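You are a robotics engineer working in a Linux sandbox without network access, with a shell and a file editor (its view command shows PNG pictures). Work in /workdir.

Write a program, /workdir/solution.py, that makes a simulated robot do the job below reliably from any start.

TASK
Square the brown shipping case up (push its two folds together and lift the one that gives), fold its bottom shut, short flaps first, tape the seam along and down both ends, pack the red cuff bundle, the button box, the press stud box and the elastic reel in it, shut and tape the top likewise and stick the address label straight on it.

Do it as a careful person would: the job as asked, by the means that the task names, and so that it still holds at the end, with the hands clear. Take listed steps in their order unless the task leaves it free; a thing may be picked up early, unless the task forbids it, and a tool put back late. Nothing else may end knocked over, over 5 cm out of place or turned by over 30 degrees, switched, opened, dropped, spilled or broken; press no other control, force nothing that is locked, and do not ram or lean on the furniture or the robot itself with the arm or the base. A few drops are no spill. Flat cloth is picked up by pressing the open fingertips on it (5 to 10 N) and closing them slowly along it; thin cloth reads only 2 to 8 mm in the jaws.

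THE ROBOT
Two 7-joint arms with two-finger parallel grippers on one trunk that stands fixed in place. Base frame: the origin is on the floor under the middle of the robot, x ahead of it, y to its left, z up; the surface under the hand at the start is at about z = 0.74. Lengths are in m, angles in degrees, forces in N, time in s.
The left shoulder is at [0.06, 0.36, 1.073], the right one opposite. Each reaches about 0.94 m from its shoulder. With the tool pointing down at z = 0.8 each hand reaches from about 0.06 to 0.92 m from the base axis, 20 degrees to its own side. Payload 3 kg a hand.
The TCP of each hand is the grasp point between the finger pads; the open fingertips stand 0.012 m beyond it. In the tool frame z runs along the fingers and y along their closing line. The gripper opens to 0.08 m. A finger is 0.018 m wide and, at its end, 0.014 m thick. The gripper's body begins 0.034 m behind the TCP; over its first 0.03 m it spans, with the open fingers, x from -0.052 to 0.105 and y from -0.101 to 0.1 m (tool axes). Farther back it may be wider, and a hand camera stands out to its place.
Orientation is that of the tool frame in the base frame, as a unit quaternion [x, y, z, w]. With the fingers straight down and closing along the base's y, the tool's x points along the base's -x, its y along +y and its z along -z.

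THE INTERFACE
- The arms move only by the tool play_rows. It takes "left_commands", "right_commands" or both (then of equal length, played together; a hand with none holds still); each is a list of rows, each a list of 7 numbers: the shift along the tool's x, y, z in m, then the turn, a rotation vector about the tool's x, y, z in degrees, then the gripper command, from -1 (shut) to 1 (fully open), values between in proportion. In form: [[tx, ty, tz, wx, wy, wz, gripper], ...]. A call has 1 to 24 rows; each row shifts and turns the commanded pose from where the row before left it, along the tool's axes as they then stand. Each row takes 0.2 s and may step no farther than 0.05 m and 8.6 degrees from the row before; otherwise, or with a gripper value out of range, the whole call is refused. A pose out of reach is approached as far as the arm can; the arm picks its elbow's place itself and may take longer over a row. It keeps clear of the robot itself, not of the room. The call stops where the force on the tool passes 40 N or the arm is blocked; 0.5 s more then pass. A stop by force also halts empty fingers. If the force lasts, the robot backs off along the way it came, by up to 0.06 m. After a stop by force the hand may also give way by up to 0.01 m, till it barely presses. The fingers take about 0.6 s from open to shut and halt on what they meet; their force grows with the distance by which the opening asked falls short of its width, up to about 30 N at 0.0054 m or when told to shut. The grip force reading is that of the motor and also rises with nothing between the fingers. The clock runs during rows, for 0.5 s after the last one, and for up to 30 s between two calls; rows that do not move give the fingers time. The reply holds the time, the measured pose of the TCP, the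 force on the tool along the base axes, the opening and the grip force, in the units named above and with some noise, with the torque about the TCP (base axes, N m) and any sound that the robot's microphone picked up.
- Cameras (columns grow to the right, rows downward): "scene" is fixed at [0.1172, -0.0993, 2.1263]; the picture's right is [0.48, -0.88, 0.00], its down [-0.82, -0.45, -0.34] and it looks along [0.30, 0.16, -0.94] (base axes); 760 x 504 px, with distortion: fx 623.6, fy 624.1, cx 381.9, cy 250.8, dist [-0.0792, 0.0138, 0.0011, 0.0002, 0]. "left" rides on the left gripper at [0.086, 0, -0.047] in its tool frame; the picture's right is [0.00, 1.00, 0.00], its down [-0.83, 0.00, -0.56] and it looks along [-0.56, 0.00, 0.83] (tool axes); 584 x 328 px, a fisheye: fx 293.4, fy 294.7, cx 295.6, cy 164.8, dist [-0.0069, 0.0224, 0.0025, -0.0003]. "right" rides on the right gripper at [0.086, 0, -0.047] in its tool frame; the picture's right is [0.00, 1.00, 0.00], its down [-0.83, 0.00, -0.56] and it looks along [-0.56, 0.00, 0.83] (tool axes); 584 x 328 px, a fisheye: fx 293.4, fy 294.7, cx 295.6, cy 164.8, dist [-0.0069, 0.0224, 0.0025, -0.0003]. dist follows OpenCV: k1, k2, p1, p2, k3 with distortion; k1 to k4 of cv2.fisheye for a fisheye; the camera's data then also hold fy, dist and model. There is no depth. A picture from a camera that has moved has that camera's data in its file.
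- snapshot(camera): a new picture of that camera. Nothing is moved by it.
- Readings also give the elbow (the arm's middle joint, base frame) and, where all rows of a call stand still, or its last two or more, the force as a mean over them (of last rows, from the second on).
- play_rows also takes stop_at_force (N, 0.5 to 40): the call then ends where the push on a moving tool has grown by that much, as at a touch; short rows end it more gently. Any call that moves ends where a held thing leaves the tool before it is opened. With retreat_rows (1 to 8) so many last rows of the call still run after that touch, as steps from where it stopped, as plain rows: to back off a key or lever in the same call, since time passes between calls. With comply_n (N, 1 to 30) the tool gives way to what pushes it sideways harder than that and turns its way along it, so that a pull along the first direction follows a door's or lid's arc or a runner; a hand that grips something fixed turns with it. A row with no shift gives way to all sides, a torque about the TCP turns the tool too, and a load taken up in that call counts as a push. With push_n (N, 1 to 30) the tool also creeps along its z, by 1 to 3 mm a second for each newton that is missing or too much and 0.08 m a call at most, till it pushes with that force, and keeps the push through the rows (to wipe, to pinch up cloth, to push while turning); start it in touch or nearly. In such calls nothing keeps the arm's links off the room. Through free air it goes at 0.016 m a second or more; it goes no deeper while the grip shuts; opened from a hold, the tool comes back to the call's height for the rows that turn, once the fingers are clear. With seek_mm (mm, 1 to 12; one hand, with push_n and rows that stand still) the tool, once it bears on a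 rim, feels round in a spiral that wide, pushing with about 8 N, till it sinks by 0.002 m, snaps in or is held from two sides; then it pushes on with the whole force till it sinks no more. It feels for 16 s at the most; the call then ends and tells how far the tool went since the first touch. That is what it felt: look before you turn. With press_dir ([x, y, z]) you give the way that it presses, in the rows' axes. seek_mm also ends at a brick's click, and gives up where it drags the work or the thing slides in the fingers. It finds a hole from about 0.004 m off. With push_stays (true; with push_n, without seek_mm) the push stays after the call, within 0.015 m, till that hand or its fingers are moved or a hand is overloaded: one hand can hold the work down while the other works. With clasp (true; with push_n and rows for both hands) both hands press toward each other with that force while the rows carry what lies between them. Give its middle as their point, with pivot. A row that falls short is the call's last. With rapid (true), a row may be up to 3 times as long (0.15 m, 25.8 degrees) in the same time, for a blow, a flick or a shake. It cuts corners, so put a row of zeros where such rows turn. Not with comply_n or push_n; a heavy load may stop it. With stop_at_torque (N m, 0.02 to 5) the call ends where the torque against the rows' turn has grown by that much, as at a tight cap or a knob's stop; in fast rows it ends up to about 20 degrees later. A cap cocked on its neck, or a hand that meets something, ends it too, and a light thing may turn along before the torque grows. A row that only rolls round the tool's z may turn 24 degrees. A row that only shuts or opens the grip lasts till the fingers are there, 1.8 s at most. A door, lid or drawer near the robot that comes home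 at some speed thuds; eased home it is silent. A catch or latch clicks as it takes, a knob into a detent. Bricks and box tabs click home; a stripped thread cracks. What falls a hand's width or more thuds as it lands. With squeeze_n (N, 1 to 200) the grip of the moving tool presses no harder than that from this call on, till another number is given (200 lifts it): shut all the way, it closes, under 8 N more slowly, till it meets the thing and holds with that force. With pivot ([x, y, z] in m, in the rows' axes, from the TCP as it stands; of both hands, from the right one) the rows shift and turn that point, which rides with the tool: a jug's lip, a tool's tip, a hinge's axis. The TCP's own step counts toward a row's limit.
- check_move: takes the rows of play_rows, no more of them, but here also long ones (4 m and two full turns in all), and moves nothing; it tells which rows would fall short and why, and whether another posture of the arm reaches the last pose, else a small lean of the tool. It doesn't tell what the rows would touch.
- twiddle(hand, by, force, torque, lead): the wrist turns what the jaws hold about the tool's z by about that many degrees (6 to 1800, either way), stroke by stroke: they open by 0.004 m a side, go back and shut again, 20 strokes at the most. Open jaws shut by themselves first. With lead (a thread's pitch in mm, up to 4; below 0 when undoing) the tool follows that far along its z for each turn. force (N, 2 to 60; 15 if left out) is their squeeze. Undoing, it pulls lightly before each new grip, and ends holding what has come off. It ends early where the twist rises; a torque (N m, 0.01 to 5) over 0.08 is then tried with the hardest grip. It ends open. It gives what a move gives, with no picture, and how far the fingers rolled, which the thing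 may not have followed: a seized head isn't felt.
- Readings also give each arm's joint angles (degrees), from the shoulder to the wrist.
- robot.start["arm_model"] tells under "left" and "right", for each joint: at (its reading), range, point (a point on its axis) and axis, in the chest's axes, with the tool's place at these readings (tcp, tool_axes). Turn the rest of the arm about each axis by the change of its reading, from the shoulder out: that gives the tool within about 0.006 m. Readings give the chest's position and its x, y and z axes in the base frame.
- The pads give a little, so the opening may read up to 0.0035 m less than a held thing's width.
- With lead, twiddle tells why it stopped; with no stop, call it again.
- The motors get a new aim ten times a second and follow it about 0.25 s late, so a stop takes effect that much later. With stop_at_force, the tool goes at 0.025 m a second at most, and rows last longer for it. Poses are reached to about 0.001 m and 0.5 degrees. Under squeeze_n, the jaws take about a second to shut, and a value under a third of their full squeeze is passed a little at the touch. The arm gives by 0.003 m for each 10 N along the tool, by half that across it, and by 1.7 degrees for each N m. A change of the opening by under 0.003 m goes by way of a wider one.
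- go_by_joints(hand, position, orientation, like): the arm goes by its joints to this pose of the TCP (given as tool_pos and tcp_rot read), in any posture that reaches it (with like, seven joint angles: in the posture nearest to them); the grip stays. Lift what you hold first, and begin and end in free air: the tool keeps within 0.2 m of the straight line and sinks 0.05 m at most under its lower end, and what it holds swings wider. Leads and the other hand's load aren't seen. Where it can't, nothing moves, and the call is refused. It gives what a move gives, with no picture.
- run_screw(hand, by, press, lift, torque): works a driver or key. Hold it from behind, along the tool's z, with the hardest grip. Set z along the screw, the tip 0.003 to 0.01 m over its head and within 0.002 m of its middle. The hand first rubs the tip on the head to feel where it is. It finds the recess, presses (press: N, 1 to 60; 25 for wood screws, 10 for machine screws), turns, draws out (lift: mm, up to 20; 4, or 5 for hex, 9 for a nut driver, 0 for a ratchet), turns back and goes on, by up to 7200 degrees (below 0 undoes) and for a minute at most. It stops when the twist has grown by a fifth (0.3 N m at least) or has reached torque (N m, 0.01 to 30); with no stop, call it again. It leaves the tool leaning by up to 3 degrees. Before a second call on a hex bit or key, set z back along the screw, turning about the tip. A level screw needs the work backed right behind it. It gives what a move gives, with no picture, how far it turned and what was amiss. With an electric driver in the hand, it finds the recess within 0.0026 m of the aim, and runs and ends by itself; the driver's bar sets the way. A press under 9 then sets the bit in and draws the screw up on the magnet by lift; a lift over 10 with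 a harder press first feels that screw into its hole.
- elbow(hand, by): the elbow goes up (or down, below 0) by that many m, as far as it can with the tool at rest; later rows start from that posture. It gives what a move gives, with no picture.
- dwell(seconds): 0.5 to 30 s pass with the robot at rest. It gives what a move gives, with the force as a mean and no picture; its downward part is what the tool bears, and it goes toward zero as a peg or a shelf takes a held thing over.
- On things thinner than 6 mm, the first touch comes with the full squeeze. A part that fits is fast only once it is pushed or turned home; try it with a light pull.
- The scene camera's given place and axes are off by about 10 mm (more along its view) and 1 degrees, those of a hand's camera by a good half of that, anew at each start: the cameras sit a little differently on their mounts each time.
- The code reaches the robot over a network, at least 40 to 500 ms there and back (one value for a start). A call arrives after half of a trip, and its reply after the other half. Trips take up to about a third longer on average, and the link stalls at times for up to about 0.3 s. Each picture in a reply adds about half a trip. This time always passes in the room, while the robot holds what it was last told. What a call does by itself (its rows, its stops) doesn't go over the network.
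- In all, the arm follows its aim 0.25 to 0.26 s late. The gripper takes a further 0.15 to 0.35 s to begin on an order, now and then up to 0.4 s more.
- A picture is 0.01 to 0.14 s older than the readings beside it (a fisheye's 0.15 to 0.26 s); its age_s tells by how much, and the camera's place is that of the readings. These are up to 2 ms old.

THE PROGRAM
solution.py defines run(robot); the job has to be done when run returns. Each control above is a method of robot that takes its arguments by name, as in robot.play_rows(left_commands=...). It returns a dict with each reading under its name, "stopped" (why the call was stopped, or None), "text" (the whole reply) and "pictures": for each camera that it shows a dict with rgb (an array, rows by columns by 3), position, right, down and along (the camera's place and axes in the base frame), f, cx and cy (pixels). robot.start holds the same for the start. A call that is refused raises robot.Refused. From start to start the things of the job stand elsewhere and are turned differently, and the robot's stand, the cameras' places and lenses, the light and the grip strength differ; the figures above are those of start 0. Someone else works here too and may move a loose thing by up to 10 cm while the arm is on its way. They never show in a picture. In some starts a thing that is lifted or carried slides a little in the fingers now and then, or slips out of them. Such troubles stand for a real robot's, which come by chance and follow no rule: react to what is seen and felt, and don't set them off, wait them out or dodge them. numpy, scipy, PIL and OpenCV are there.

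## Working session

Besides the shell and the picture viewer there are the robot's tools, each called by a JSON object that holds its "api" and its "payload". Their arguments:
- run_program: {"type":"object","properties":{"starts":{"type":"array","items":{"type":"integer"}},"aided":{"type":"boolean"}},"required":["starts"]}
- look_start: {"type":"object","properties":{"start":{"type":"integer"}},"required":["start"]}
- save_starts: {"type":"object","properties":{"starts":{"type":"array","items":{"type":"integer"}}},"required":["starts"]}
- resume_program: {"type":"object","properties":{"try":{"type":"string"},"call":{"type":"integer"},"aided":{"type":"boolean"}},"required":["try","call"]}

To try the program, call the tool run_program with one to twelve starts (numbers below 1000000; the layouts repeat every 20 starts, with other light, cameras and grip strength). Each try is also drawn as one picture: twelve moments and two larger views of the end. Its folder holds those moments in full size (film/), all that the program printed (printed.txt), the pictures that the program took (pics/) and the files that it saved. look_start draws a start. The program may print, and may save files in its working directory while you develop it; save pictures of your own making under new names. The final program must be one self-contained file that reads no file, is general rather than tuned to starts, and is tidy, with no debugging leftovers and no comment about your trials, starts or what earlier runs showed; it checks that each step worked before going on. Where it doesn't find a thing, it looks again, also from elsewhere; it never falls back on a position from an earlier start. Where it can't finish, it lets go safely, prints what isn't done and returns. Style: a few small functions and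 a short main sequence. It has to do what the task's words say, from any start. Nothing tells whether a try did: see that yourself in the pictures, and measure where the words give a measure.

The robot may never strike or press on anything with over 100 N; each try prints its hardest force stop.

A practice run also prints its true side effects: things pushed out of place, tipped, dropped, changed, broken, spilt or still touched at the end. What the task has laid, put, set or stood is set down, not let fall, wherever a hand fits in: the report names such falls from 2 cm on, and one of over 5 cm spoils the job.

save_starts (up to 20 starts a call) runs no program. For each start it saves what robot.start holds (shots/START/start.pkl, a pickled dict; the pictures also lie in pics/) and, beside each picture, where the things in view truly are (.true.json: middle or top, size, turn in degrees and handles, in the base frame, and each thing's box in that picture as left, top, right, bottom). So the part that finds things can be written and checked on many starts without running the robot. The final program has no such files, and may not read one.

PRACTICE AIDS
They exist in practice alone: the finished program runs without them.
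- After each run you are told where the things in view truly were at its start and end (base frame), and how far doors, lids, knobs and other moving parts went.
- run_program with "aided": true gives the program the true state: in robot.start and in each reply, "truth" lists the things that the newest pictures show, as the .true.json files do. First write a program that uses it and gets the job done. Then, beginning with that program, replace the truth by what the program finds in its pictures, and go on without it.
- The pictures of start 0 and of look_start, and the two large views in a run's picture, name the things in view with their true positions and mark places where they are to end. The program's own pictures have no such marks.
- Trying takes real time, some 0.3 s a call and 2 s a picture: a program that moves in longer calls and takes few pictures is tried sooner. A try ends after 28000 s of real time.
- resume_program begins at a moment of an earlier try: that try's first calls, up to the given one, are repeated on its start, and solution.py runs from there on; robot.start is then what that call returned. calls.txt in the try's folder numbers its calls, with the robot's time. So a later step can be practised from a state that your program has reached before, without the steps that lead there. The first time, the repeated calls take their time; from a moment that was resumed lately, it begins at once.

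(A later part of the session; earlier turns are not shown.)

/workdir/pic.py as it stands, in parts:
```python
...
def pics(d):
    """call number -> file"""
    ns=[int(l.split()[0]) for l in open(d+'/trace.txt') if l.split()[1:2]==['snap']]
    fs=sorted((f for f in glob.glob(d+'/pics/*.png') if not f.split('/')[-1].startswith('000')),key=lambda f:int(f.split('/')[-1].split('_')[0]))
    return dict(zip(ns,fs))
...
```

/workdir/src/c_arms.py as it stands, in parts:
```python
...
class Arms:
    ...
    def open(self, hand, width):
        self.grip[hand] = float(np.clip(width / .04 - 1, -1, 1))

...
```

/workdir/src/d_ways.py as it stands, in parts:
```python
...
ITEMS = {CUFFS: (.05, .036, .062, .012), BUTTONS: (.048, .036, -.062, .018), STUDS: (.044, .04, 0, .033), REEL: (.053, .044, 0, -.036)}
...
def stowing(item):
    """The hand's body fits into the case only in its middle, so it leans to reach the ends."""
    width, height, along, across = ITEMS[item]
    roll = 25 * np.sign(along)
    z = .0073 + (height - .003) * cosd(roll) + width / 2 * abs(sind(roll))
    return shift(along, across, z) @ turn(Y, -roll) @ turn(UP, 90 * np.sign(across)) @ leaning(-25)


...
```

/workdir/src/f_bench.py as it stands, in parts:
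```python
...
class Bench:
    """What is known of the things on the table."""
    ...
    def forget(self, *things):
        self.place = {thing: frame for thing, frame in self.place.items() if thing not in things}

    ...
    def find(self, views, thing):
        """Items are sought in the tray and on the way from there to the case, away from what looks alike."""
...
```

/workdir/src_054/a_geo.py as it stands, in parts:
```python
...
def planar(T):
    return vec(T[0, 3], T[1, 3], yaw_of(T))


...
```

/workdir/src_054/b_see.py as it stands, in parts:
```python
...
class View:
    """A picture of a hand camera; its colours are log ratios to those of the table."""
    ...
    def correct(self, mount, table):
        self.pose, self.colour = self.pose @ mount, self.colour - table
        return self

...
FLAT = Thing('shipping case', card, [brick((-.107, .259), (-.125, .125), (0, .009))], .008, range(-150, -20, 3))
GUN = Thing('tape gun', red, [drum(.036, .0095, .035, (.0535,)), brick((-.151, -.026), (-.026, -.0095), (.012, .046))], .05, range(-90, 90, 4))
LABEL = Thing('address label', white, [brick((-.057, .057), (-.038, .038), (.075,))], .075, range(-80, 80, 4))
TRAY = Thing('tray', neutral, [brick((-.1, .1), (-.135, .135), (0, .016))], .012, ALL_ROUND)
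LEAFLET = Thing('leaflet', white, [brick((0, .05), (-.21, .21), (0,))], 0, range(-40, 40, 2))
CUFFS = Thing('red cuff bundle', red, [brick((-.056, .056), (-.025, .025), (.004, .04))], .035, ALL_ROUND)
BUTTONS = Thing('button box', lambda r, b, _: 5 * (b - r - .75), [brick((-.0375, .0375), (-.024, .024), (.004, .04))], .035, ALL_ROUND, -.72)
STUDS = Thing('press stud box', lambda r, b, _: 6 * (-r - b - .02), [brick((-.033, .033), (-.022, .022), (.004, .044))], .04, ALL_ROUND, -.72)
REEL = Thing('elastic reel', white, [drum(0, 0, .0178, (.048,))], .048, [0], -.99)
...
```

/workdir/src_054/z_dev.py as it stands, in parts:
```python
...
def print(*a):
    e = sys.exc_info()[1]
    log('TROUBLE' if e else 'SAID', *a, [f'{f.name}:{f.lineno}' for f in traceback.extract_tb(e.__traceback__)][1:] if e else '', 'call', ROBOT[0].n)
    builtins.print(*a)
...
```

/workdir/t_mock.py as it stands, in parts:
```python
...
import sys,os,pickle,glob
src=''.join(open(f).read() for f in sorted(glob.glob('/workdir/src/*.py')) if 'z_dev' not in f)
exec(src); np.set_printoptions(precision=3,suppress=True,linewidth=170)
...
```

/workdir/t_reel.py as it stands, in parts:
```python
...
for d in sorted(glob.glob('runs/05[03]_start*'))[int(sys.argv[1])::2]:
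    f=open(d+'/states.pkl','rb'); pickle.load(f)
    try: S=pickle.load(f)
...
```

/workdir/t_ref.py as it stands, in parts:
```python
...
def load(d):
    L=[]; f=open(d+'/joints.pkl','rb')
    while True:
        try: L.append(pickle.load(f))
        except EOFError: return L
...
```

```bash
cd /workdir && cat > t_find.py <<'E'
import sys,glob,pickle,pic
src=''.join(open(f).read() for f in sorted(glob.glob('/workdir/src/*.py')) if 'z_dev' not in f); exec(src)
np.set_printoptions(precision=3,suppress=True)
d='runs/054_start115'; f=open(d+'/states.pkl','rb')
while True:
    S=pickle.load(f)
    if S['k']==9: break
N={t.name:t for t in (FLAT,GUN,LABEL,TRAY,LEAFLET,*ITEMS)}; P=pic.pics(d)
views=[View(pic.load(P[n]),'left',0).correct(S['arms']['mounts']['left'],S['arms']['tables']['left']) for n in (359,363,367)]
b=Bench(None); vars(b).update(S['bench']); b.place={N[n]:F for n,F in S['place'].items()}; b.forget(REEL)
def search(v,t,a,f=search):
    r=f(v,t,a); print('  search',r); return r
for packed in ({}, {i:b.case@stowing(i) for i in (CUFFS,BUTTONS,STUDS)}):
    b.packed=packed; b.forget(REEL); b.find(views,REEL); print(planar(b.place[REEL]))
F=b.place[REEL]; b.packed[CUFFS]=b.packed[CUFFS]; b.place[GUN]=F; b.forget(REEL); b.find(views,REEL); print('best false', b.place.get(REEL))
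E
python t_find.py; ./mock '(0,1,2,3,6,8,9,11,12,13,14,15,16,19)'
```

```text
  search (np.float32(1.3296046), array([0.53 , 0.092, 0.   ]))
[0.532 0.091 1.5  ]
  search (np.float32(0.989654), array([0.53 , 0.412, 0.   ]))
[0.528 0.412 5.   ]
  search (np.float32(0.4990327), array([0.818, 0.384, 0.   ]))
best false None
0 | rais (0.47,-0.01,-86)9 (0.47,-0.01,-86)16 (0.55,-0.03,-105)13 (0.55,-0.03,-105)16 | fold (0.59,0.00,60)11 | tape (0.61,0.06,-180)8 | turn (0.55,-0.08,0)10 | open (0.55,-0.04,-30)8 | tape (0.61,0.06,-180)10 | labe (0.59,0.08,15)11 t 1155 calls 449
1 | rais (0.49,-0.02,-90)9 (0.49,-0.02,-90)16 (0.59,-0.06,-105)13 (0.59,-0.06,-105)16 | fold (0.56,-0.00,60)11 | tape (0.62,0.06,-180)7 | turn (0.52,-0.08,15)10 | open (0.55,-0.08,56)5 | tape (0.62,0.06,-180)9 | labe (0.60,0.04,15)11 t 1158 calls 449
2 | rais (0.43,0.09,-90)7 (0.43,0.09,-90)16 (0.55,0.13,-105)9 (0.55,0.04,-105)11 | fold (0.59,0.00,60)11 | tape (0.61,0.06,-180)8 | turn (0.55,0.00,-15)11 | open (0.50,0.04,26)5 | tape (0.61,0.04,-180)9 | labe (0.55,0.00,15)11 t 1160 calls 449
3 | rais (0.51,-0.03,-90)8 (0.51,-0.03,-90)16 (0.63,-0.05,-90)14 (0.63,-0.05,-90)16 | fold (0.60,-0.04,-45)11 | tape (0.62,0.04,-180)7 | turn (0.56,0.00,15)11 | open (0.52,-0.04,-15)10 | tape (0.60,0.04,-180)8 | labe (0.60,0.04,15)12 t 1158 calls 449
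6 | rais (0.44,0.08,-90)9 (0.44,0.08,-90)16 (0.54,0.04,-90)14 (0.54,0.04,-90)16 | fold (0.55,-0.01,60)11 | tape (0.61,0.07,-180)8 | turn (0.63,0.07,-15)11 | open (0.55,0.03,-60)8 | tape (0.61,0.05,-180)10 | labe (0.59,0.07,15)11 t 1158 calls 449
8 | rais (0.54,0.14,-64)9 (0.54,0.14,-64)16 (0.54,0.14,-64)16 (0.53,0.07,-90)11 | fold (0.57,-0.01,-60)10 | tape (0.61,0.07,-180)8 | turn (0.61,0.07,15)12 | open (0.57,0.07,30)11 | tape (0.61,0.07,-180)11 | labe (0.61,0.07,15)12 t 1149 calls 449
9 | rais (0.59,0.19,-105)9 (0.59,0.19,-105)16 (0.59,0.17,-105)14 (0.51,0.10,-105)11 | fold (0.59,0.06,45)10 | tape (0.61,0.08,-180)10 | turn (0.59,0.10,-15)11 | open (0.51,0.06,22)8 | tape (0.63,0.06,-180)7 | labe (0.59,0.06,15)11 t 1152 calls 449
11 | rais (0.54,-0.08,-111)6 (0.54,-0.08,-111)12 (0.62,-0.08,-105)14 (0.63,-0.08,-105)12 | fold (0.59,-0.12,-45)10 | tape (0.65,-0.06,165)2 | turn (0.65,-0.06,-15)16 | open (0.51,-0.08,-15)8 | tape (0.63,-0.04,165)7 | labe (0.55,-0.04,15)11 t 1139 calls 441
12 | rais (0.52,0.09,-75)7 (0.52,0.09,-75)16 (0.52,0.09,-75)16 (0.52,0.06,-90)11 | fold (0.56,0.06,30)10 | tape (0.60,0.06,-180)8 | turn (0.60,0.06,0)16 | open (0.60,0.10,45)11 | tape (0.60,0.10,-180)11 | labe (0.60,0.10,15)12 t 1134 calls 440
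13 | rais (0.57,-0.02,-105)1 <> (0.57,-0.02,-105)10 (0.57,-0.04,-105)14 (0.61,-0.06,-105)12 | fold (0.61,-0.02,45)11 | tape (0.61,0.06,-180)7 | turn (0.61,-0.10,-15)8 | open (0.61,-0.06,-45)7 | tape (0.69,-0.02,165)8 | labe (0.61,0.02,15)10 t 1159 calls 450
14 | rais (0.48,0.10,-57)6 (0.48,0.10,-57)13 (0.50,0.08,-75)14 (0.51,0.05,-90)11 | fold (0.59,0.01,60)10 | tape (0.61,0.07,-180)8 | turn (0.63,0.09,-15)11 | open (0.55,0.05,-60)7 | tape (0.63,0.05,-180)10 | labe (0.63,0.09,15)11 t 1154 calls 449
15 | rais (0.52,0.04,-101)16 (0.54,0.04,-101)14 (0.54,0.04,-101)16 | fold (0.56,0.06,30)11 | tape (0.60,0.06,-180)8 | turn (0.60,0.06,0)15 | open (0.52,0.06,15)11 | tape (0.60,0.06,-180)9 | labe (0.60,0.06,15)12 t 1120 calls 433
16 | rais (0.52,0.17,-93)9 (0.54,0.11,-93)14 (0.52,0.09,-90)12 | fold (0.56,0.01,-60)10 | tape (0.60,0.09,-180)8 | turn (0.56,0.05,0)11 | open (0.56,0.05,45)8 | tape (0.60,0.05,-180)9 | labe (0.56,0.05,15)11 t 1140 calls 442
19 | rais (0.66,-0.02,-90)10 (0.66,-0.02,-90)16 (0.66,-0.02,-90)16 (0.62,-0.02,-90)12 | fold (0.62,-0.02,45)11 | tape (0.62,0.06,-180)8 | turn (0.62,0.02,30)11 | open (0.62,-0.02,45)11 | pack ERRAND  box 20 | tape (0.62,0.06,-180)10 | labe (0.62,0.06,15)12 t 1152 calls 449
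```

```bash
cd /workdir && ./mk && python -c "import solution"
```

```text
1808 lines
```

{"api": "run_program", "payload": {"starts": [120,121,122,124,130,131,132,133,125,127,137,135]}}

```text
start 120: the program crashed; ended at 727 s after 328 calls; force stops 0; side effects: none; picture: runs/055_start120/film.png
truly, at the start (base frame, m): brown shipping case middle [0.533, 0.014, 0.742], turned -86.0 degrees; red cuff bundle middle [0.605, 0.292, 0.762], turned -173.0 degrees; brown shipping case inside top [0.488, 0.01, 0.818], turned -86.0 degrees; button box middle [0.593, 0.42, 0.762], turned -89.0 degrees; press stud box middle [0.509, 0.412, 0.764], turned -81.0 degrees; elastic reel middle [0.52, 0.277, 0.766], turned -175.0 degrees; address label middle [0.751, -0.3, 0.815], turned -90.0 degrees; brown shipping case back bottom flap middle [0.454, -0.142, 0.751], turned to 0.0 degrees (shut 90.0, open 0.0); brown shipping case back wall middle [0.543, -0.136, 0.751], turned to 178.0 degrees (shut 90.0, open 0.0); brown shipping case front bottom flap middle [0.444, 0.007, 0.742], turned to 0.0 degrees (shut 90.0, open 0.0); brown shipping case left bottom flap middle [0.445, 0.043, 0.748], turned to 0.0 degrees (shut 90.0, open 0.0); brown shipping case left wall middle [0.53, 0.049, 0.748], turned to 2.0 degrees (shut 90.0, open 0.0); brown shipping case back top flap middle [0.632, -0.13, 0.751], turned to 0.0 degrees (shut 90.0, open 0.0); grey trims tray middle [0.558, 0.346, 0.748], turned -175.0 degrees; brown shipping case front top flap middle [0.621, 0.02, 0.742], turned to 0.0 degrees (shut 90.0, open 0.0); brown shipping case left top flap middle [0.615, 0.055, 0.748], turned to 0.0 degrees (shut 90.0, open 0.0)
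truly, at the end (base frame, m): brown shipping case middle [0.59, 0.027, 0.792], turned -31.0 degrees; red cuff bundle middle [0.624, -0.069, 0.765], turned 149.0 degrees; brown shipping case inside top [0.55, -0.039, 0.748], turned -31.0 degrees; button box middle [0.593, 0.42, 0.762], turned -89.0 degrees; press stud box middle [0.509, 0.412, 0.764], turned -81.0 degrees; elastic reel middle [0.52, 0.277, 0.766], turned -175.0 degrees; address label middle [0.751, -0.3, 0.815], turned -90.0 degrees; brown shipping case right top flap middle [0.675, -0.114, 0.857], turned to -62.5 degrees (shut 90.0, open 0.0); brown shipping case front top flap middle [0.608, 0.057, 0.857], turned to -68.4 degrees (shut 90.0, open 0.0); brown shipping case back top flap middle [0.492, -0.135, 0.856], turned to -69.7 degrees (shut 90.0, open 0.0); brown shipping case right wall middle [0.646, -0.097, 0.792], turned to 89.8 degrees (shut 90.0, open 0.0); brown shipping case back wall middle [0.51, -0.105, 0.792], turned to 90.2 degrees (shut 90.0, open 0.0); brown shipping case right bottom flap middle [0.613, -0.077, 0.745], turned to 89.8 degrees (shut 90.0, open 0.0); brown shipping case front bottom flap middle [0.57, -0.006, 0.742], turned to 90.1 degrees (shut 90.0, open 0.0); brown shipping case left top flap middle [0.425, 0.036, 0.857], turned to -62.0 degrees (shut 90.0, open 0.0); brown shipping case back bottom flap middle [0.53, -0.072, 0.742], turned to 90.0 degrees (shut 90.0, open 0.0)
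truly, parts that move: brown shipping case back bottom flap turns from 90 (shut) to 0 (open) degrees: 0 at the start, -102.3 to 90.3 on the way, 90 at the end; brown shipping case back wall turns from 90 (shut) to 0 (open) degrees: 178 at the start, 45.2 to 178 on the way, 90.2 at the end; brown shipping case front bottom flap turns from 90 (shut) to 0 (open) degrees: 0 at the start, -105.3 to 90.3 on the way, 90.1 at the end; brown shipping case left bottom flap turns from 90 (shut) to 0 (open) degrees: 0 at the start, 0 to 140.8 on the way, 89.8 at the end; brown shipping case left wall turns from 90 (shut) to 0 (open) degrees: 2 at the start, 2 to 134.8 on the way, 89.8 at the end; brown shipping case back top flap turns from 90 (shut) to 0 (open) degrees: 0 at the start, -116.6 to 1.5 on the way, -69.7 at the end; brown shipping case front top flap turns from 90 (shut) to 0 (open) degrees: 0 at the start, -114.7 to 5.3 on the way, -68.4 at the end; brown shipping case left top flap turns from 90 (shut) to 0 (open) degrees: 0 at the start, -110.4 to 0 on the way, -62 at the end
Traceback (most recent call last):
  File "solution.py", line 1805, in run
    real(robot)
    ~~~~^^^^^^^
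  File "solution.py", line 1680, in run
    left = list(itertools.dropwhile(lambda step: attempt(bench, *step), STEPS))
  File "solution.py", line 1680, in <lambda>
    left = list(itertools.dropwhile(lambda step: attempt(bench, *step), STEPS))
                                                 ~~~~~~~^^^^^^^^^^^^^^
  File "solution.py", line 1793, in spy_attempt
    dump(bench, k, robot.n); log(f"#{k} {name} (call {robot.n}, t {robot.last['t']:.0f})")
    ~~~~^^^^^^^^^^^^^^^^^^^
  File "solution.py", line 1762, in dump
    with open('states.pkl', 'ab') as f: pickle.dump(S, f)
                                        ~~~~~~~~~~~^^^^^^
_pickle.PicklingError: Can't pickle <class '<run_path>.Thing'>: import of module '<run_path>' failed

start 121: the program crashed; ended at 727 s after 341 calls; force stops 0; side effects: none; picture: runs/055_start121/film.png
truly, at the start (base frame, m): brown shipping case middle [0.525, 0.005, 0.742], turned -76.0 degrees; red cuff bundle middle [0.641, 0.262, 0.762], turned -172.0 degrees; brown shipping case inside top [0.482, -0.006, 0.818], turned -76.0 degrees; button box middle [0.628, 0.389, 0.762], turned -88.0 degrees; press stud box middle [0.544, 0.381, 0.764], turned -80.0 degrees; elastic reel middle [0.556, 0.247, 0.766], turned -174.0 degrees; address label middle [0.794, -0.236, 0.815], turned -77.0 degrees; brown shipping case back wall middle [0.561, -0.141, 0.751], turned to 178.0 degrees (shut 90.0, open 0.0); brown shipping case back top flap middle [0.647, -0.119, 0.751], turned to 0.0 degrees (shut 90.0, open 0.0); brown shipping case back bottom flap middle [0.474, -0.162, 0.751], turned to 0.0 degrees (shut 90.0, open 0.0); grey trims tray middle [0.593, 0.315, 0.748], turned -174.0 degrees; brown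 shipping case front top flap middle [0.611, 0.026, 0.742], turned to 0.0 degrees (shut 90.0, open 0.0); brown shipping case left wall middle [0.517, 0.039, 0.748], turned to 2.0 degrees (shut 90.0, open 0.0); brown shipping case left top flap middle [0.599, 0.059, 0.748], turned to 0.0 degrees (shut 90.0, open 0.0); brown shipping case front bottom flap middle [0.439, -0.016, 0.742], turned to 0.0 degrees (shut 90.0, open 0.0); brown shipping case left bottom flap middle [0.434, 0.019, 0.748], turned to 0.0 degrees (shut 90.0, open 0.0)
truly, at the end (base frame, m): brown shipping case middle [0.465, -0.021, 0.792], turned 60.0 degrees; red cuff bundle middle [0.553, 0.006, 0.765], turned -119.0 degrees; brown shipping case inside top [0.532, -0.059, 0.748], turned 60.0 degrees; button box middle [0.628, 0.389, 0.762], turned -88.0 degrees; press stud box middle [0.544, 0.381, 0.764], turned -80.0 degrees; elastic reel middle [0.556, 0.247, 0.766], turned -174.0 degrees; address label middle [0.794, -0.236, 0.815], turned -77.0 degrees; brown shipping case right top flap middle [0.605, 0.067, 0.857], turned to -62.2 degrees (shut 90.0, open 0.0); brown shipping case front top flap middle [0.434, -0.003, 0.856], turned to -69.6 degrees (shut 90.0, open 0.0); brown shipping case back top flap middle [0.629, -0.115, 0.857], turned to -68.3 degrees (shut 90.0, open 0.0); brown shipping case right wall middle [0.588, 0.038, 0.792], turned to 89.8 degrees (shut 90.0, open 0.0); brown shipping case back wall middle [0.598, -0.097, 0.792], turned to 90.2 degrees (shut 90.0, open 0.0); brown shipping case right bottom flap middle [0.569, 0.005, 0.745], turned to 89.7 degrees (shut 90.0, open 0.0); brown shipping case front bottom flap middle [0.498, -0.04, 0.742], turned to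 90.0 degrees (shut 90.0, open 0.0); brown shipping case left top flap middle [0.459, -0.185, 0.856], turned to -63.2 degrees (shut 90.0, open 0.0); brown shipping case back bottom flap middle [0.565, -0.078, 0.742], turned to 90.0 degrees (shut 90.0, open 0.0)
truly, parts that move: brown shipping case back wall turns from 90 (shut) to 0 (open) degrees: 178 at the start, 45 to 178 on the way, 90.2 at the end; brown shipping case back top flap turns from 90 (shut) to 0 (open) degrees: 0 at the start, -114.4 to 3.9 on the way, -68.3 at the end; brown shipping case back bottom flap turns from 90 (shut) to 0 (open) degrees: 0 at the start, -104.7 to 90.3 on the way, 90 at the end; brown shipping case front top flap turns from 90 (shut) to 0 (open) degrees: 0 at the start, -116.5 to 1.8 on the way, -69.6 at the end; brown shipping case left wall turns from 90 (shut) to 0 (open) degrees: 2 at the start, 2 to 135 on the way, 89.8 at the end; brown shipping case left top flap turns from 90 (shut) to 0 (open) degrees: 0 at the start, -113.1 to 0 on the way, -63.2 at the end; brown shipping case front bottom flap turns from 90 (shut) to 0 (open) degrees: 0 at the start, -103.5 to 90.3 on the way, 90 at the end; brown shipping case left bottom flap turns from 90 (shut) to 0 (open) degrees: 0 at the start, 0 to 140 on the way, 89.7 at the end
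Traceback (most recent call last):
  File "solution.py", line 1805, in run
    real(robot)
    ~~~~^^^^^^^
  File "solution.py", line 1680, in run
    left = list(itertools.dropwhile(lambda step: attempt(bench, *step), STEPS))
  File "solution.py", line 1680, in <lambda>
    left = list(itertools.dropwhile(lambda step: attempt(bench, *step), STEPS))
                                                 ~~~~~~~^^^^^^^^^^^^^^
  File "solution.py", line 1793, in spy_attempt
    dump(bench, k, robot.n); log(f"#{k} {name} (call {robot.n}, t {robot.last['t']:.0f})")
    ~~~~^^^^^^^^^^^^^^^^^^^
  File "solution.py", line 1762, in dump
    with open('states.pkl', 'ab') as f: pickle.dump(S, f)
                                        ~~~~~~~~~~~^^^^^^
_pickle.PicklingError: Can't pickle <class '<run_path>.Thing'>: import of module '<run_path>' failed

start 122: the program crashed; ended at 798 s after 351 calls; force stops 0; side effects: none; picture: runs/055_start122/film.png
truly, at the start (base frame, m): brown shipping case middle [0.454, 0.087, 0.742], turned -54.0 degrees; red cuff bundle middle [0.48, 0.381, 0.762], turned 73.0 degrees; brown shipping case inside top [0.418, 0.061, 0.818], turned -54.0 degrees; button box middle [0.602, 0.34, 0.762], turned 157.0 degrees; press stud box middle [0.629, 0.421, 0.764], turned 165.0 degrees; elastic reel middle [0.501, 0.465, 0.766], turned 71.0 degrees; address label middle [0.713, -0.165, 0.815], turned -55.0 degrees; brown shipping case back bottom flap middle [0.47, -0.087, 0.751], turned to 0.0 degrees (shut 90.0, open 0.0); brown shipping case back wall middle [0.542, -0.034, 0.751], turned to 178.0 degrees (shut 90.0, open 0.0); brown shipping case back top flap middle [0.614, 0.018, 0.751], turned to 0.0 degrees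 (shut 90.0, open 0.0); brown shipping case front bottom flap middle [0.382, 0.035, 0.742], turned to 0.0 degrees (shut 90.0, open 0.0); grey trims tray middle [0.549, 0.402, 0.748], turned 71.0 degrees; brown shipping case left bottom flap middle [0.365, 0.066, 0.748], turned to 0.0 degrees (shut 90.0, open 0.0); brown shipping case left wall middle [0.434, 0.115, 0.748], turned to 2.0 degrees (shut 90.0, open 0.0); brown shipping case front top flap middle [0.526, 0.139, 0.742], turned to 0.0 degrees (shut 90.0, open 0.0); brown shipping case left top flap middle [0.502, 0.165, 0.748], turned to 0.0 degrees (shut 90.0, open 0.0)
truly, at the end (base frame, m): brown shipping case middle [0.459, 0.117, 0.792], turned 26.0 degrees; red cuff bundle middle [0.557, 0.092, 0.765], turned 25.0 degrees; brown shipping case inside top [0.493, 0.048, 0.748], turned 26.0 degrees; button box middle [0.602, 0.34, 0.762], turned 157.0 degrees; press stud box middle [0.629, 0.421, 0.764], turned 165.0 degrees; elastic reel middle [0.501, 0.465, 0.766], turned 71.0 degrees; address label middle [0.713, -0.165, 0.815], turned -55.0 degrees; brown shipping case right top flap middle [0.624, 0.111, 0.857], turned to -62.3 degrees (shut 90.0, open 0.0); brown shipping case front top flap middle [0.444, 0.15, 0.855], turned to -71.7 degrees (shut 90.0, open 0.0); brown shipping case back top flap middle [0.542, -0.053, 0.857], turned to -68.2 degrees (shut 90.0, open 0.0); brown shipping case right wall middle [0.594, 0.096, 0.792], turned to 89.7 degrees (shut 90.0, open 0.0); brown shipping case back wall middle [0.527, -0.021, 0.792], turned to 90.3 degrees (shut 90.0, open 0.0); brown shipping case right bottom flap middle [0.559, 0.08, 0.745], turned to 89.7 degrees (shut 90.0, open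 0.0); brown shipping case front bottom flap middle [0.476, 0.083, 0.742], turned to 90.0 degrees (shut 90.0, open 0.0); brown shipping case left top flap middle [0.362, -0.015, 0.857], turned to -61.6 degrees (shut 90.0, open 0.0); brown shipping case back bottom flap middle [0.51, 0.013, 0.742], turned to 90.0 degrees (shut 90.0, open 0.0)
truly, parts that move: brown shipping case back bottom flap turns from 90 (shut) to 0 (open) degrees: 0 at the start, -101.4 to 90.3 on the way, 90 at the end; brown shipping case back wall turns from 90 (shut) to 0 (open) degrees: 178 at the start, 45 to 178 on the way, 90.3 at the end; brown shipping case back top flap turns from 90 (shut) to 0 (open) degrees: 0 at the start, -114.2 to 2.1 on the way, -68.2 at the end; brown shipping case front bottom flap turns from 90 (shut) to 0 (open) degrees: 0 at the start, -106.5 to 90.3 on the way, 90 at the end; brown shipping case left bottom flap turns from 90 (shut) to 0 (open) degrees: 0 at the start, 0 to 140.3 on the way, 89.7 at the end; brown shipping case left wall turns from 90 (shut) to 0 (open) degrees: 2 at the start, 2 to 135 on the way, 89.7 at the end; brown shipping case front top flap turns from 90 (shut) to 0 (open) degrees: 0 at the start, -119.8 to 17.8 on the way, -71.7 at the end; brown shipping case left top flap turns from 90 (shut) to 0 (open) degrees: 0 at the start, -109.7 to 0 on the way, -61.6 at the end
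Traceback (most recent call last):
  File "solution.py", line 1805, in run
    real(robot)
    ~~~~^^^^^^^
  File "solution.py", line 1680, in run
    left = list(itertools.dropwhile(lambda step: attempt(bench, *step), STEPS))
  File "solution.py", line 1680, in <lambda>
    left = list(itertools.dropwhile(lambda step: attempt(bench, *step), STEPS))
                                                 ~~~~~~~^^^^^^^^^^^^^^
  File "solution.py", line 1793, in spy_attempt
    dump(bench, k, robot.n); log(f"#{k} {name} (call {robot.n}, t {robot.last['t']:.0f})")
    ~~~~^^^^^^^^^^^^^^^^^^^
  File "solution.py", line 1762, in dump
    with open('states.pkl', 'ab') as f: pickle.dump(S, f)
                                        ~~~~~~~~~~~^^^^^^
_pickle.PicklingError: Can't pickle <class '<run_path>.Thing'>: import of module '<run_path>' failed

start 124: the program crashed; ended at 874 s after 402 calls; force stops 0; side effects: none; picture: runs/055_start124/film.png
truly, at the start (base frame, m): brown shipping case middle [0.559, -0.027, 0.742], turned -106.0 degrees; red cuff bundle middle [0.593, 0.218, 0.762], turned 156.0 degrees; brown shipping case inside top [0.516, -0.014, 0.818], turned -106.0 degrees; button box middle [0.65, 0.333, 0.762], turned -120.0 degrees; press stud box middle [0.574, 0.37, 0.764], turned -112.0 degrees; elastic reel middle [0.513, 0.25, 0.766], turned 154.0 degrees; address label middle [0.716, -0.269, 0.815], turned -69.0 degrees; brown shipping case back wall middle [0.517, -0.171, 0.751], turned to 178.0 degrees (shut 90.0, open 0.0); brown shipping case back bottom flap middle [0.431, -0.146, 0.751], turned to 0.0 degrees (shut 90.0, open 0.0); brown shipping case back top flap middle [0.602, -0.196, 0.751], turned to 0.0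 degrees (shut 90.0, open 0.0); brown shipping case front bottom flap middle [0.473, -0.002, 0.742], turned to 0.0 degrees (shut 90.0, open 0.0); grey trims tray middle [0.581, 0.289, 0.748], turned 154.0 degrees; brown shipping case left wall middle [0.568, 0.007, 0.748], turned to 2.0 degrees (shut 90.0, open 0.0); brown shipping case front top flap middle [0.644, -0.052, 0.742], turned to 0.0 degrees (shut 90.0, open 0.0); brown shipping case left bottom flap middle [0.487, 0.031, 0.748], turned to 0.0 degrees (shut 90.0, open 0.0); brown shipping case left top flap middle [0.65, -0.017, 0.748], turned to 0.0 degrees (shut 90.0, open 0.0)
truly, at the end (base frame, m): brown shipping case middle [0.499, -0.138, 0.792], turned 164.0 degrees; red cuff bundle middle [0.593, -0.072, 0.765], turned -16.0 degrees; brown shipping case inside top [0.52, -0.064, 0.748], turned 164.0 degrees; button box middle [0.65, 0.333, 0.762], turned -120.0 degrees; press stud box middle [0.574, 0.37, 0.764], turned -112.0 degrees; elastic reel middle [0.513, 0.25, 0.766], turned 154.0 degrees; address label middle [0.716, -0.269, 0.815], turned -69.0 degrees; brown shipping case left top flap middle [0.659, -0.103, 0.857], turned to -62.3 degrees (shut 90.0, open 0.0); brown shipping case back top flap middle [0.548, 0.045, 0.856], turned to -69.9 degrees (shut 90.0, open 0.0); brown shipping case front top flap middle [0.489, -0.173, 0.857], turned to -69.1 degrees (shut 90.0, open 0.0); brown shipping case left wall middle [0.626, -0.094, 0.792], turned to 89.2 degrees (shut 90.0, open 0.0); brown shipping case back wall middle [0.538, 0.01, 0.792], turned to 90.8 degrees (shut 90.0, open 0.0); brown shipping case left bottom flap middle [0.59, -0.084, 0.745], turned to 89.7 degrees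 (shut 90.0, open 0.0); brown shipping case back bottom flap middle [0.528, -0.027, 0.742], turned to 90.0 degrees (shut 90.0, open 0.0); brown shipping case right top flap middle [0.378, -0.025, 0.857], turned to -62.3 degrees (shut 90.0, open 0.0); brown shipping case right wall middle [0.411, -0.034, 0.792], turned to 89.2 degrees (shut 90.0, open 0.0)
truly, parts that move: brown shipping case back wall turns from 90 (shut) to 0 (open) degrees: 178 at the start, 50.1 to 178 on the way, 90.8 at the end; brown shipping case back bottom flap turns from 90 (shut) to 0 (open) degrees: 0 at the start, -102.4 to 90.3 on the way, 90 at the end; brown shipping case back top flap turns from 90 (shut) to 0 (open) degrees: 0 at the start, -116.9 to 7.4 on the way, -69.9 at the end; brown shipping case front bottom flap turns from 90 (shut) to 0 (open) degrees: 0 at the start, -105.4 to 90.3 on the way, 90 at the end; brown shipping case left wall turns from 90 (shut) to 0 (open) degrees: 2 at the start, 2 to 129.9 on the way, 89.2 at the end; brown shipping case front top flap turns from 90 (shut) to 0 (open) degrees: 0 at the start, -115.7 to 2 on the way, -69.1 at the end; brown shipping case left bottom flap turns from 90 (shut) to 0 (open) degrees: 0 at the start, 0 to 139.5 on the way, 89.7 at the end; brown shipping case left top flap turns from 90 (shut) to 0 (open) degrees: 0 at the start, -111 to 0 on the way, -62.3 at the end
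Trying to tape the bottom: the tape did not start
Traceback (most recent call last):
  File "solution.py", line 1805, in run
    real(robot)
    ~~~~^^^^^^^
  File "solution.py", line 1680, in run
    left = list(itertools.dropwhile(lambda step: attempt(bench, *step), STEPS))
  File "solution.py", line 1680, in <lambda>
    left = list(itertools.dropwhile(lambda step: attempt(bench, *step), STEPS))
                                                 ~~~~~~~^^^^^^^^^^^^^^
  File "solution.py", line 1793, in spy_attempt
    dump(bench, k, robot.n); log(f"#{k} {name} (call {robot.n}, t {robot.last['t']:.0f})")
    ~~~~^^^^^^^^^^^^^^^^^^^
  File "solution.py", line 1762, in dump
    with open('states.pkl', 'ab') as f: pickle.dump(S, f)
                                        ~~~~~~~~~~~^^^^^^
_pickle.PicklingError: Can't pickle <class '<run_path>.Thing'>: import of module '<run_path>' failed

start 130: the program crashed; ended at 790 s after 337 calls; force stops 0; side effects: none; picture: runs/055_start130/film.png
truly, at the start (base frame, m): brown shipping case middle [0.432, -0.054, 0.742], turned -67.0 degrees; red cuff bundle middle [0.519, 0.288, 0.762], turned -114.0 degrees; brown shipping case inside top [0.391, -0.071, 0.818], turned -67.0 degrees; button box middle [0.404, 0.344, 0.762], turned -30.0 degrees; press stud box middle [0.367, 0.267, 0.764], turned -22.0 degrees; elastic reel middle [0.488, 0.208, 0.766], turned -116.0 degrees; address label middle [0.701, -0.321, 0.815], turned -95.0 degrees; brown shipping case back top flap middle [0.572, -0.157, 0.751], turned to 0.0 degrees (shut 90.0, open 0.0); brown shipping case back wall middle [0.49, -0.192, 0.751], turned to 178.0 degrees (shut 90.0, open 0.0); brown shipping case back bottom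 flap middle [0.409, -0.227, 0.751], turned to 0.0 degrees (shut 90.0, open 0.0); label feeder middle [0.727, -0.324, 0.777], turned -95.0 degrees; brown shipping case front top flap middle [0.513, -0.019, 0.742], turned to 0.0 degrees (shut 90.0, open 0.0); brown shipping case left top flap middle [0.496, 0.012, 0.748], turned to 0.0 degrees (shut 90.0, open 0.0); brown shipping case left wall middle [0.418, -0.021, 0.748], turned to 2.0 degrees (shut 90.0, open 0.0); grey trims tray middle [0.449, 0.276, 0.748], turned -116.0 degrees; brown shipping case front bottom flap middle [0.35, -0.089, 0.742], turned to 0.0 degrees (shut 90.0, open 0.0)
truly, at the end (base frame, m): brown shipping case middle [0.45, -0.151, 0.792], turned 154.0 degrees; red cuff bundle middle [0.556, -0.105, 0.765], turned 155.0 degrees; brown shipping case inside top [0.483, -0.081, 0.748], turned 154.0 degrees; button box middle [0.404, 0.344, 0.762], turned -30.0 degrees; press stud box middle [0.367, 0.267, 0.764], turned -22.0 degrees; elastic reel middle [0.488, 0.208, 0.766], turned -116.0 degrees; address label middle [0.701, -0.321, 0.815], turned -95.0 degrees; brown shipping case left top flap middle [0.615, -0.144, 0.856], turned to -63.8 degrees (shut 90.0, open 0.0); brown shipping case back top flap middle [0.531, 0.02, 0.857], turned to -68.0 degrees (shut 90.0, open 0.0); brown shipping case front top flap middle [0.434, -0.183, 0.856], turned to -71.0 degrees (shut 90.0, open 0.0); brown shipping case left wall middle [0.584, -0.129, 0.792], turned to 89.8 degrees (shut 90.0, open 0.0); brown shipping case back wall middle [0.516, -0.012, 0.792], turned to 90.2 degrees (shut 90.0, open 0.0); brown shipping case left bottom flap middle [0.549, -0.113, 0.745], turned to 89.7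 degrees (shut 90.0, open 0.0); brown shipping case back bottom flap middle [0.499, -0.046, 0.742], turned to 90.0 degrees (shut 90.0, open 0.0); brown shipping case right top flap middle [0.351, -0.019, 0.857], turned to -62.2 degrees (shut 90.0, open 0.0); brown shipping case front bottom flap middle [0.466, -0.116, 0.742], turned to 90.0 degrees (shut 90.0, open 0.0)
truly, parts that move: brown shipping case back top flap turns from 90 (shut) to 0 (open) degrees: 0 at the start, -113.9 to 1.8 on the way, -68 at the end; brown shipping case back wall turns from 90 (shut) to 0 (open) degrees: 178 at the start, 45 to 178 on the way, 90.2 at the end; brown shipping case back bottom flap turns from 90 (shut) to 0 (open) degrees: 0 at the start, -103.3 to 90.3 on the way, 90 at the end; brown shipping case front top flap turns from 90 (shut) to 0 (open) degrees: 0 at the start, -118.6 to 6.2 on the way, -71 at the end; brown shipping case left top flap turns from 90 (shut) to 0 (open) degrees: 0 at the start, -112.8 to 0 on the way, -63.8 at the end; brown shipping case left wall turns from 90 (shut) to 0 (open) degrees: 2 at the start, 2 to 135 on the way, 89.8 at the end; brown shipping case front bottom flap turns from 90 (shut) to 0 (open) degrees: 0 at the start, -106.2 to 90.3 on the way, 90 at the end; brown shipping case left bottom flap turns from 90 (shut) to 0 (open) degrees: 0 at the start, 0 to 140.4 on the way, 89.7 at the end
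Traceback (most recent call last):
  File "solution.py", line 1805, in run
    real(robot)
    ~~~~^^^^^^^
  File "solution.py", line 1680, in run
    left = list(itertools.dropwhile(lambda step: attempt(bench, *step), STEPS))
  File "solution.py", line 1680, in <lambda>
    left = list(itertools.dropwhile(lambda step: attempt(bench, *step), STEPS))
                                                 ~~~~~~~^^^^^^^^^^^^^^
  File "solution.py", line 1793, in spy_attempt
    dump(bench, k, robot.n); log(f"#{k} {name} (call {robot.n}, t {robot.last['t']:.0f})")
    ~~~~^^^^^^^^^^^^^^^^^^^
  File "solution.py", line 1762, in dump
    with open('states.pkl', 'ab') as f: pickle.dump(S, f)
                                        ~~~~~~~~~~~^^^^^^
_pickle.PicklingError: Can't pickle <class '<run_path>.Thing'>: import of module '<run_path>' failed

start 131: the program crashed; ended at 720 s after 330 calls; force stops 0; side effects: none; picture: runs/055_start131/film.png
truly, at the start (base frame, m): brown shipping case middle [0.567, -0.063, 0.742], turned -104.0 degrees; red cuff bundle middle [0.58, 0.327, 0.762], turned -37.0 degrees; brown shipping case inside top [0.523, -0.052, 0.818], turned -104.0 degrees; button box middle [0.5, 0.227, 0.762], turned 47.0 degrees; press stud box middle [0.566, 0.174, 0.764], turned 55.0 degrees; elastic reel middle [0.651, 0.279, 0.766], turned -39.0 degrees; address label middle [0.808, -0.303, 0.815], turned -85.0 degrees; grey trims tray middle [0.576, 0.256, 0.748], turned -39.0 degrees; brown shipping case back wall middle [0.53, -0.209, 0.751], turned to 178.0 degrees (shut 90.0, open 0.0); brown shipping case back top flap middle [0.617, -0.23, 0.751], turned to 0.0 degrees (shut 90.0, open 0.0); brown shipping case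 left wall middle [0.575, -0.029, 0.748], turned to 2.0 degrees (shut 90.0, open 0.0); brown shipping case front top flap middle [0.653, -0.085, 0.742], turned to 0.0 degrees (shut 90.0, open 0.0); brown shipping case left top flap middle [0.657, -0.05, 0.748], turned to 0.0 degrees (shut 90.0, open 0.0); brown shipping case back bottom flap middle [0.444, -0.187, 0.751], turned to 0.0 degrees (shut 90.0, open 0.0); brown shipping case front bottom flap middle [0.48, -0.042, 0.742], turned to 0.0 degrees (shut 90.0, open 0.0); brown shipping case left bottom flap middle [0.493, -0.009, 0.748], turned to 0.0 degrees (shut 90.0, open 0.0)
truly, at the end (base frame, m): brown shipping case middle [0.497, -0.165, 0.792], turned 165.0 degrees; red cuff bundle middle [0.587, -0.098, 0.765], turned 167.0 degrees; button box middle [0.5, 0.227, 0.762], turned 47.0 degrees; press stud box middle [0.566, 0.174, 0.764], turned 55.0 degrees; elastic reel middle [0.651, 0.279, 0.766], turned -39.0 degrees; address label middle [0.808, -0.303, 0.815], turned -85.0 degrees; brown shipping case left top flap middle [0.658, -0.128, 0.857], turned to -62.2 degrees (shut 90.0, open 0.0); brown shipping case back top flap middle [0.546, 0.018, 0.858], turned to -67.4 degrees (shut 90.0, open 0.0); brown shipping case front top flap middle [0.488, -0.2, 0.855], turned to -71.5 degrees (shut 90.0, open 0.0); brown shipping case left wall middle [0.625, -0.119, 0.792], turned to 89.9 degrees (shut 90.0, open 0.0); brown shipping case back wall middle [0.537, -0.016, 0.792], turned to 90.1 degrees (shut 90.0, open 0.0); brown shipping case left bottom flap middle [0.588, -0.11, 0.745], turned to 89.7 degrees (shut 90.0, open 0.0); brown shipping case back bottom flap middle [0.527, -0.053,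 0.742], turned to 90.0 degrees (shut 90.0, open 0.0); brown shipping case right top flap middle [0.376, -0.053, 0.857], turned to -62.2 degrees (shut 90.0, open 0.0); brown shipping case right wall middle [0.409, -0.061, 0.792], turned to 89.9 degrees (shut 90.0, open 0.0); brown shipping case right bottom flap middle [0.446, -0.071, 0.745], turned to 89.7 degrees (shut 90.0, open 0.0)
truly, parts that move: brown shipping case back wall turns from 90 (shut) to 0 (open) degrees: 178 at the start, 45 to 178 on the way, 90.1 at the end; brown shipping case back top flap turns from 90 (shut) to 0 (open) degrees: 0 at the start, -113.1 to 1.6 on the way, -67.4 at the end; brown shipping case left wall turns from 90 (shut) to 0 (open) degrees: 2 at the start, 2 to 135 on the way, 89.9 at the end; brown shipping case front top flap turns from 90 (shut) to 0 (open) degrees: 0 at the start, -119.5 to 1.9 on the way, -71.5 at the end; brown shipping case left top flap turns from 90 (shut) to 0 (open) degrees: 0 at the start, -111.3 to 0 on the way, -62.2 at the end; brown shipping case back bottom flap turns from 90 (shut) to 0 (open) degrees: 0 at the start, -102.3 to 90.3 on the way, 90 at the end; brown shipping case front bottom flap turns from 90 (shut) to 0 (open) degrees: 0 at the start, -106.5 to 90.3 on the way, 90 at the end; brown shipping case left bottom flap turns from 90 (shut) to 0 (open) degrees: 0 at the start, 0 to 141.2 on the way, 89.7 at the end
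Traceback (most recent call last):
  File "solution.py", line 1805, in run
    real(robot)
    ~~~~^^^^^^^
  File "solution.py", line 1680, in run
    left = list(itertools.dropwhile(lambda step: attempt(bench, *step), STEPS))
  File "solution.py", line 1680, in <lambda>
    left = list(itertools.dropwhile(lambda step: attempt(bench, *step), STEPS))
                                                 ~~~~~~~^^^^^^^^^^^^^^
  File "solution.py", line 1793, in spy_attempt
    dump(bench, k, robot.n); log(f"#{k} {name} (call {robot.n}, t {robot.last['t']:.0f})")
    ~~~~^^^^^^^^^^^^^^^^^^^
  File "solution.py", line 1762, in dump
    with open('states.pkl', 'ab') as f: pickle.dump(S, f)
                                        ~~~~~~~~~~~^^^^^^
_pickle.PicklingError: Can't pickle <class '<run_path>.Thing'>: import of module '<run_path>' failed

start 132: the program crashed; ended at 866 s after 427 calls; force stops 0; side effects: none; picture: runs/055_start132/film.png
truly, at the start (base frame, m): brown shipping case middle [0.557, 0.01, 0.742], turned -53.0 degrees; red cuff bundle middle [0.651, 0.502, 0.762], turned -79.0 degrees; brown shipping case inside top [0.522, -0.017, 0.818], turned -53.0 degrees; button box middle [0.524, 0.482, 0.762], turned 5.0 degrees; press stud box middle [0.538, 0.398, 0.764], turned 13.0 degrees; elastic reel middle [0.671, 0.418, 0.766], turned -81.0 degrees; address label middle [0.826, -0.198, 0.815], turned -55.0 degrees; brown shipping case back wall middle [0.648, -0.11, 0.751], turned to 178.0 degrees (shut 90.0, open 0.0); brown shipping case back bottom flap middle [0.577, -0.163, 0.751], turned to 0.0 degrees (shut 90.0, open 0.0); brown shipping case back top flap middle [0.719, -0.056, 0.751], turned to 0.0 degrees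 (shut 90.0, open 0.0); brown shipping case front bottom flap middle [0.487, -0.044, 0.742], turned to 0.0 degrees (shut 90.0, open 0.0); brown shipping case left wall middle [0.536, 0.038, 0.748], turned to 2.0 degrees (shut 90.0, open 0.0); brown shipping case left bottom flap middle [0.469, -0.014, 0.748], turned to 0.0 degrees (shut 90.0, open 0.0); brown shipping case front top flap middle [0.628, 0.064, 0.742], turned to 0.0 degrees (shut 90.0, open 0.0); brown shipping case left top flap middle [0.604, 0.089, 0.748], turned to 0.0 degrees (shut 90.0, open 0.0); label feeder middle [0.848, -0.183, 0.777], turned -55.0 degrees
truly, at the end (base frame, m): brown shipping case middle [0.559, 0.145, 0.792], turned 45.0 degrees; red cuff bundle middle [0.656, 0.154, 0.765], turned -133.0 degrees; brown shipping case inside top [0.613, 0.091, 0.748], turned 45.0 degrees; button box middle [0.524, 0.482, 0.762], turned 5.0 degrees; press stud box middle [0.538, 0.398, 0.764], turned 13.0 degrees; elastic reel middle [0.671, 0.418, 0.766], turned -81.0 degrees; address label middle [0.826, -0.198, 0.815], turned -55.0 degrees; brown shipping case right top flap middle [0.716, 0.194, 0.857], turned to -62.0 degrees (shut 90.0, open 0.0); brown shipping case front top flap middle [0.534, 0.17, 0.858], turned to -66.8 degrees (shut 90.0, open 0.0); brown shipping case back top flap middle [0.693, 0.011, 0.855], turned to -71.5 degrees (shut 90.0, open 0.0); brown shipping case right wall middle [0.692, 0.17, 0.792], turned to 89.7 degrees (shut 90.0, open 0.0); brown shipping case back wall middle [0.668, 0.037, 0.792], turned to 90.3 degrees (shut 90.0, open 0.0); brown shipping case right bottom flap middle [0.665, 0.143, 0.745], turned to 89.8 degrees (shut 90.0, open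 0.0); brown shipping case front bottom flap middle [0.586, 0.118, 0.742], turned to 90.1 degrees (shut 90.0, open 0.0); brown shipping case back bottom flap middle [0.641, 0.064, 0.742], turned to 90.0 degrees (shut 90.0, open 0.0); brown shipping case left top flap middle [0.511, -0.012, 0.857], turned to -62.2 degrees (shut 90.0, open 0.0)
truly, parts that move: brown shipping case back wall turns from 90 (shut) to 0 (open) degrees: 178 at the start, 45 to 178 on the way, 90.3 at the end; brown shipping case back bottom flap turns from 90 (shut) to 0 (open) degrees: 0 at the start, -102.5 to 90.3 on the way, 90 at the end; brown shipping case back top flap turns from 90 (shut) to 0 (open) degrees: 0 at the start, -119.4 to 2.1 on the way, -71.5 at the end; brown shipping case front bottom flap turns from 90 (shut) to 0 (open) degrees: 0 at the start, -105.3 to 90.3 on the way, 90.1 at the end; brown shipping case left wall turns from 90 (shut) to 0 (open) degrees: 2 at the start, 2 to 135 on the way, 89.7 at the end; brown shipping case left bottom flap turns from 90 (shut) to 0 (open) degrees: 0 at the start, 0 to 142.6 on the way, 89.8 at the end; brown shipping case front top flap turns from 90 (shut) to 0 (open) degrees: 0 at the start, -112 to 1.8 on the way, -66.8 at the end; brown shipping case left top flap turns from 90 (shut) to 0 (open) degrees: 0 at the start, -111.2 to 0 on the way, -62.2 at the end
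Trying to open the case and stand it up: the case did not open
Trying to tape the bottom: the tape did not run along the seam
Traceback (most recent call last):
  File "solution.py", line 1805, in run
    real(robot)
    ~~~~^^^^^^^
  File "solution.py", line 1680, in run
    left = list(itertools.dropwhile(lambda step: attempt(bench, *step), STEPS))
  File "solution.py", line 1680, in <lambda>
    left = list(itertools.dropwhile(lambda step: attempt(bench, *step), STEPS))
                                                 ~~~~~~~^^^^^^^^^^^^^^
  File "solution.py", line 1793, in spy_attempt
    dump(bench, k, robot.n); log(f"#{k} {name} (call {robot.n}, t {robot.last['t']:.0f})")
    ~~~~^^^^^^^^^^^^^^^^^^^
  File "solution.py", line 1762, in dump
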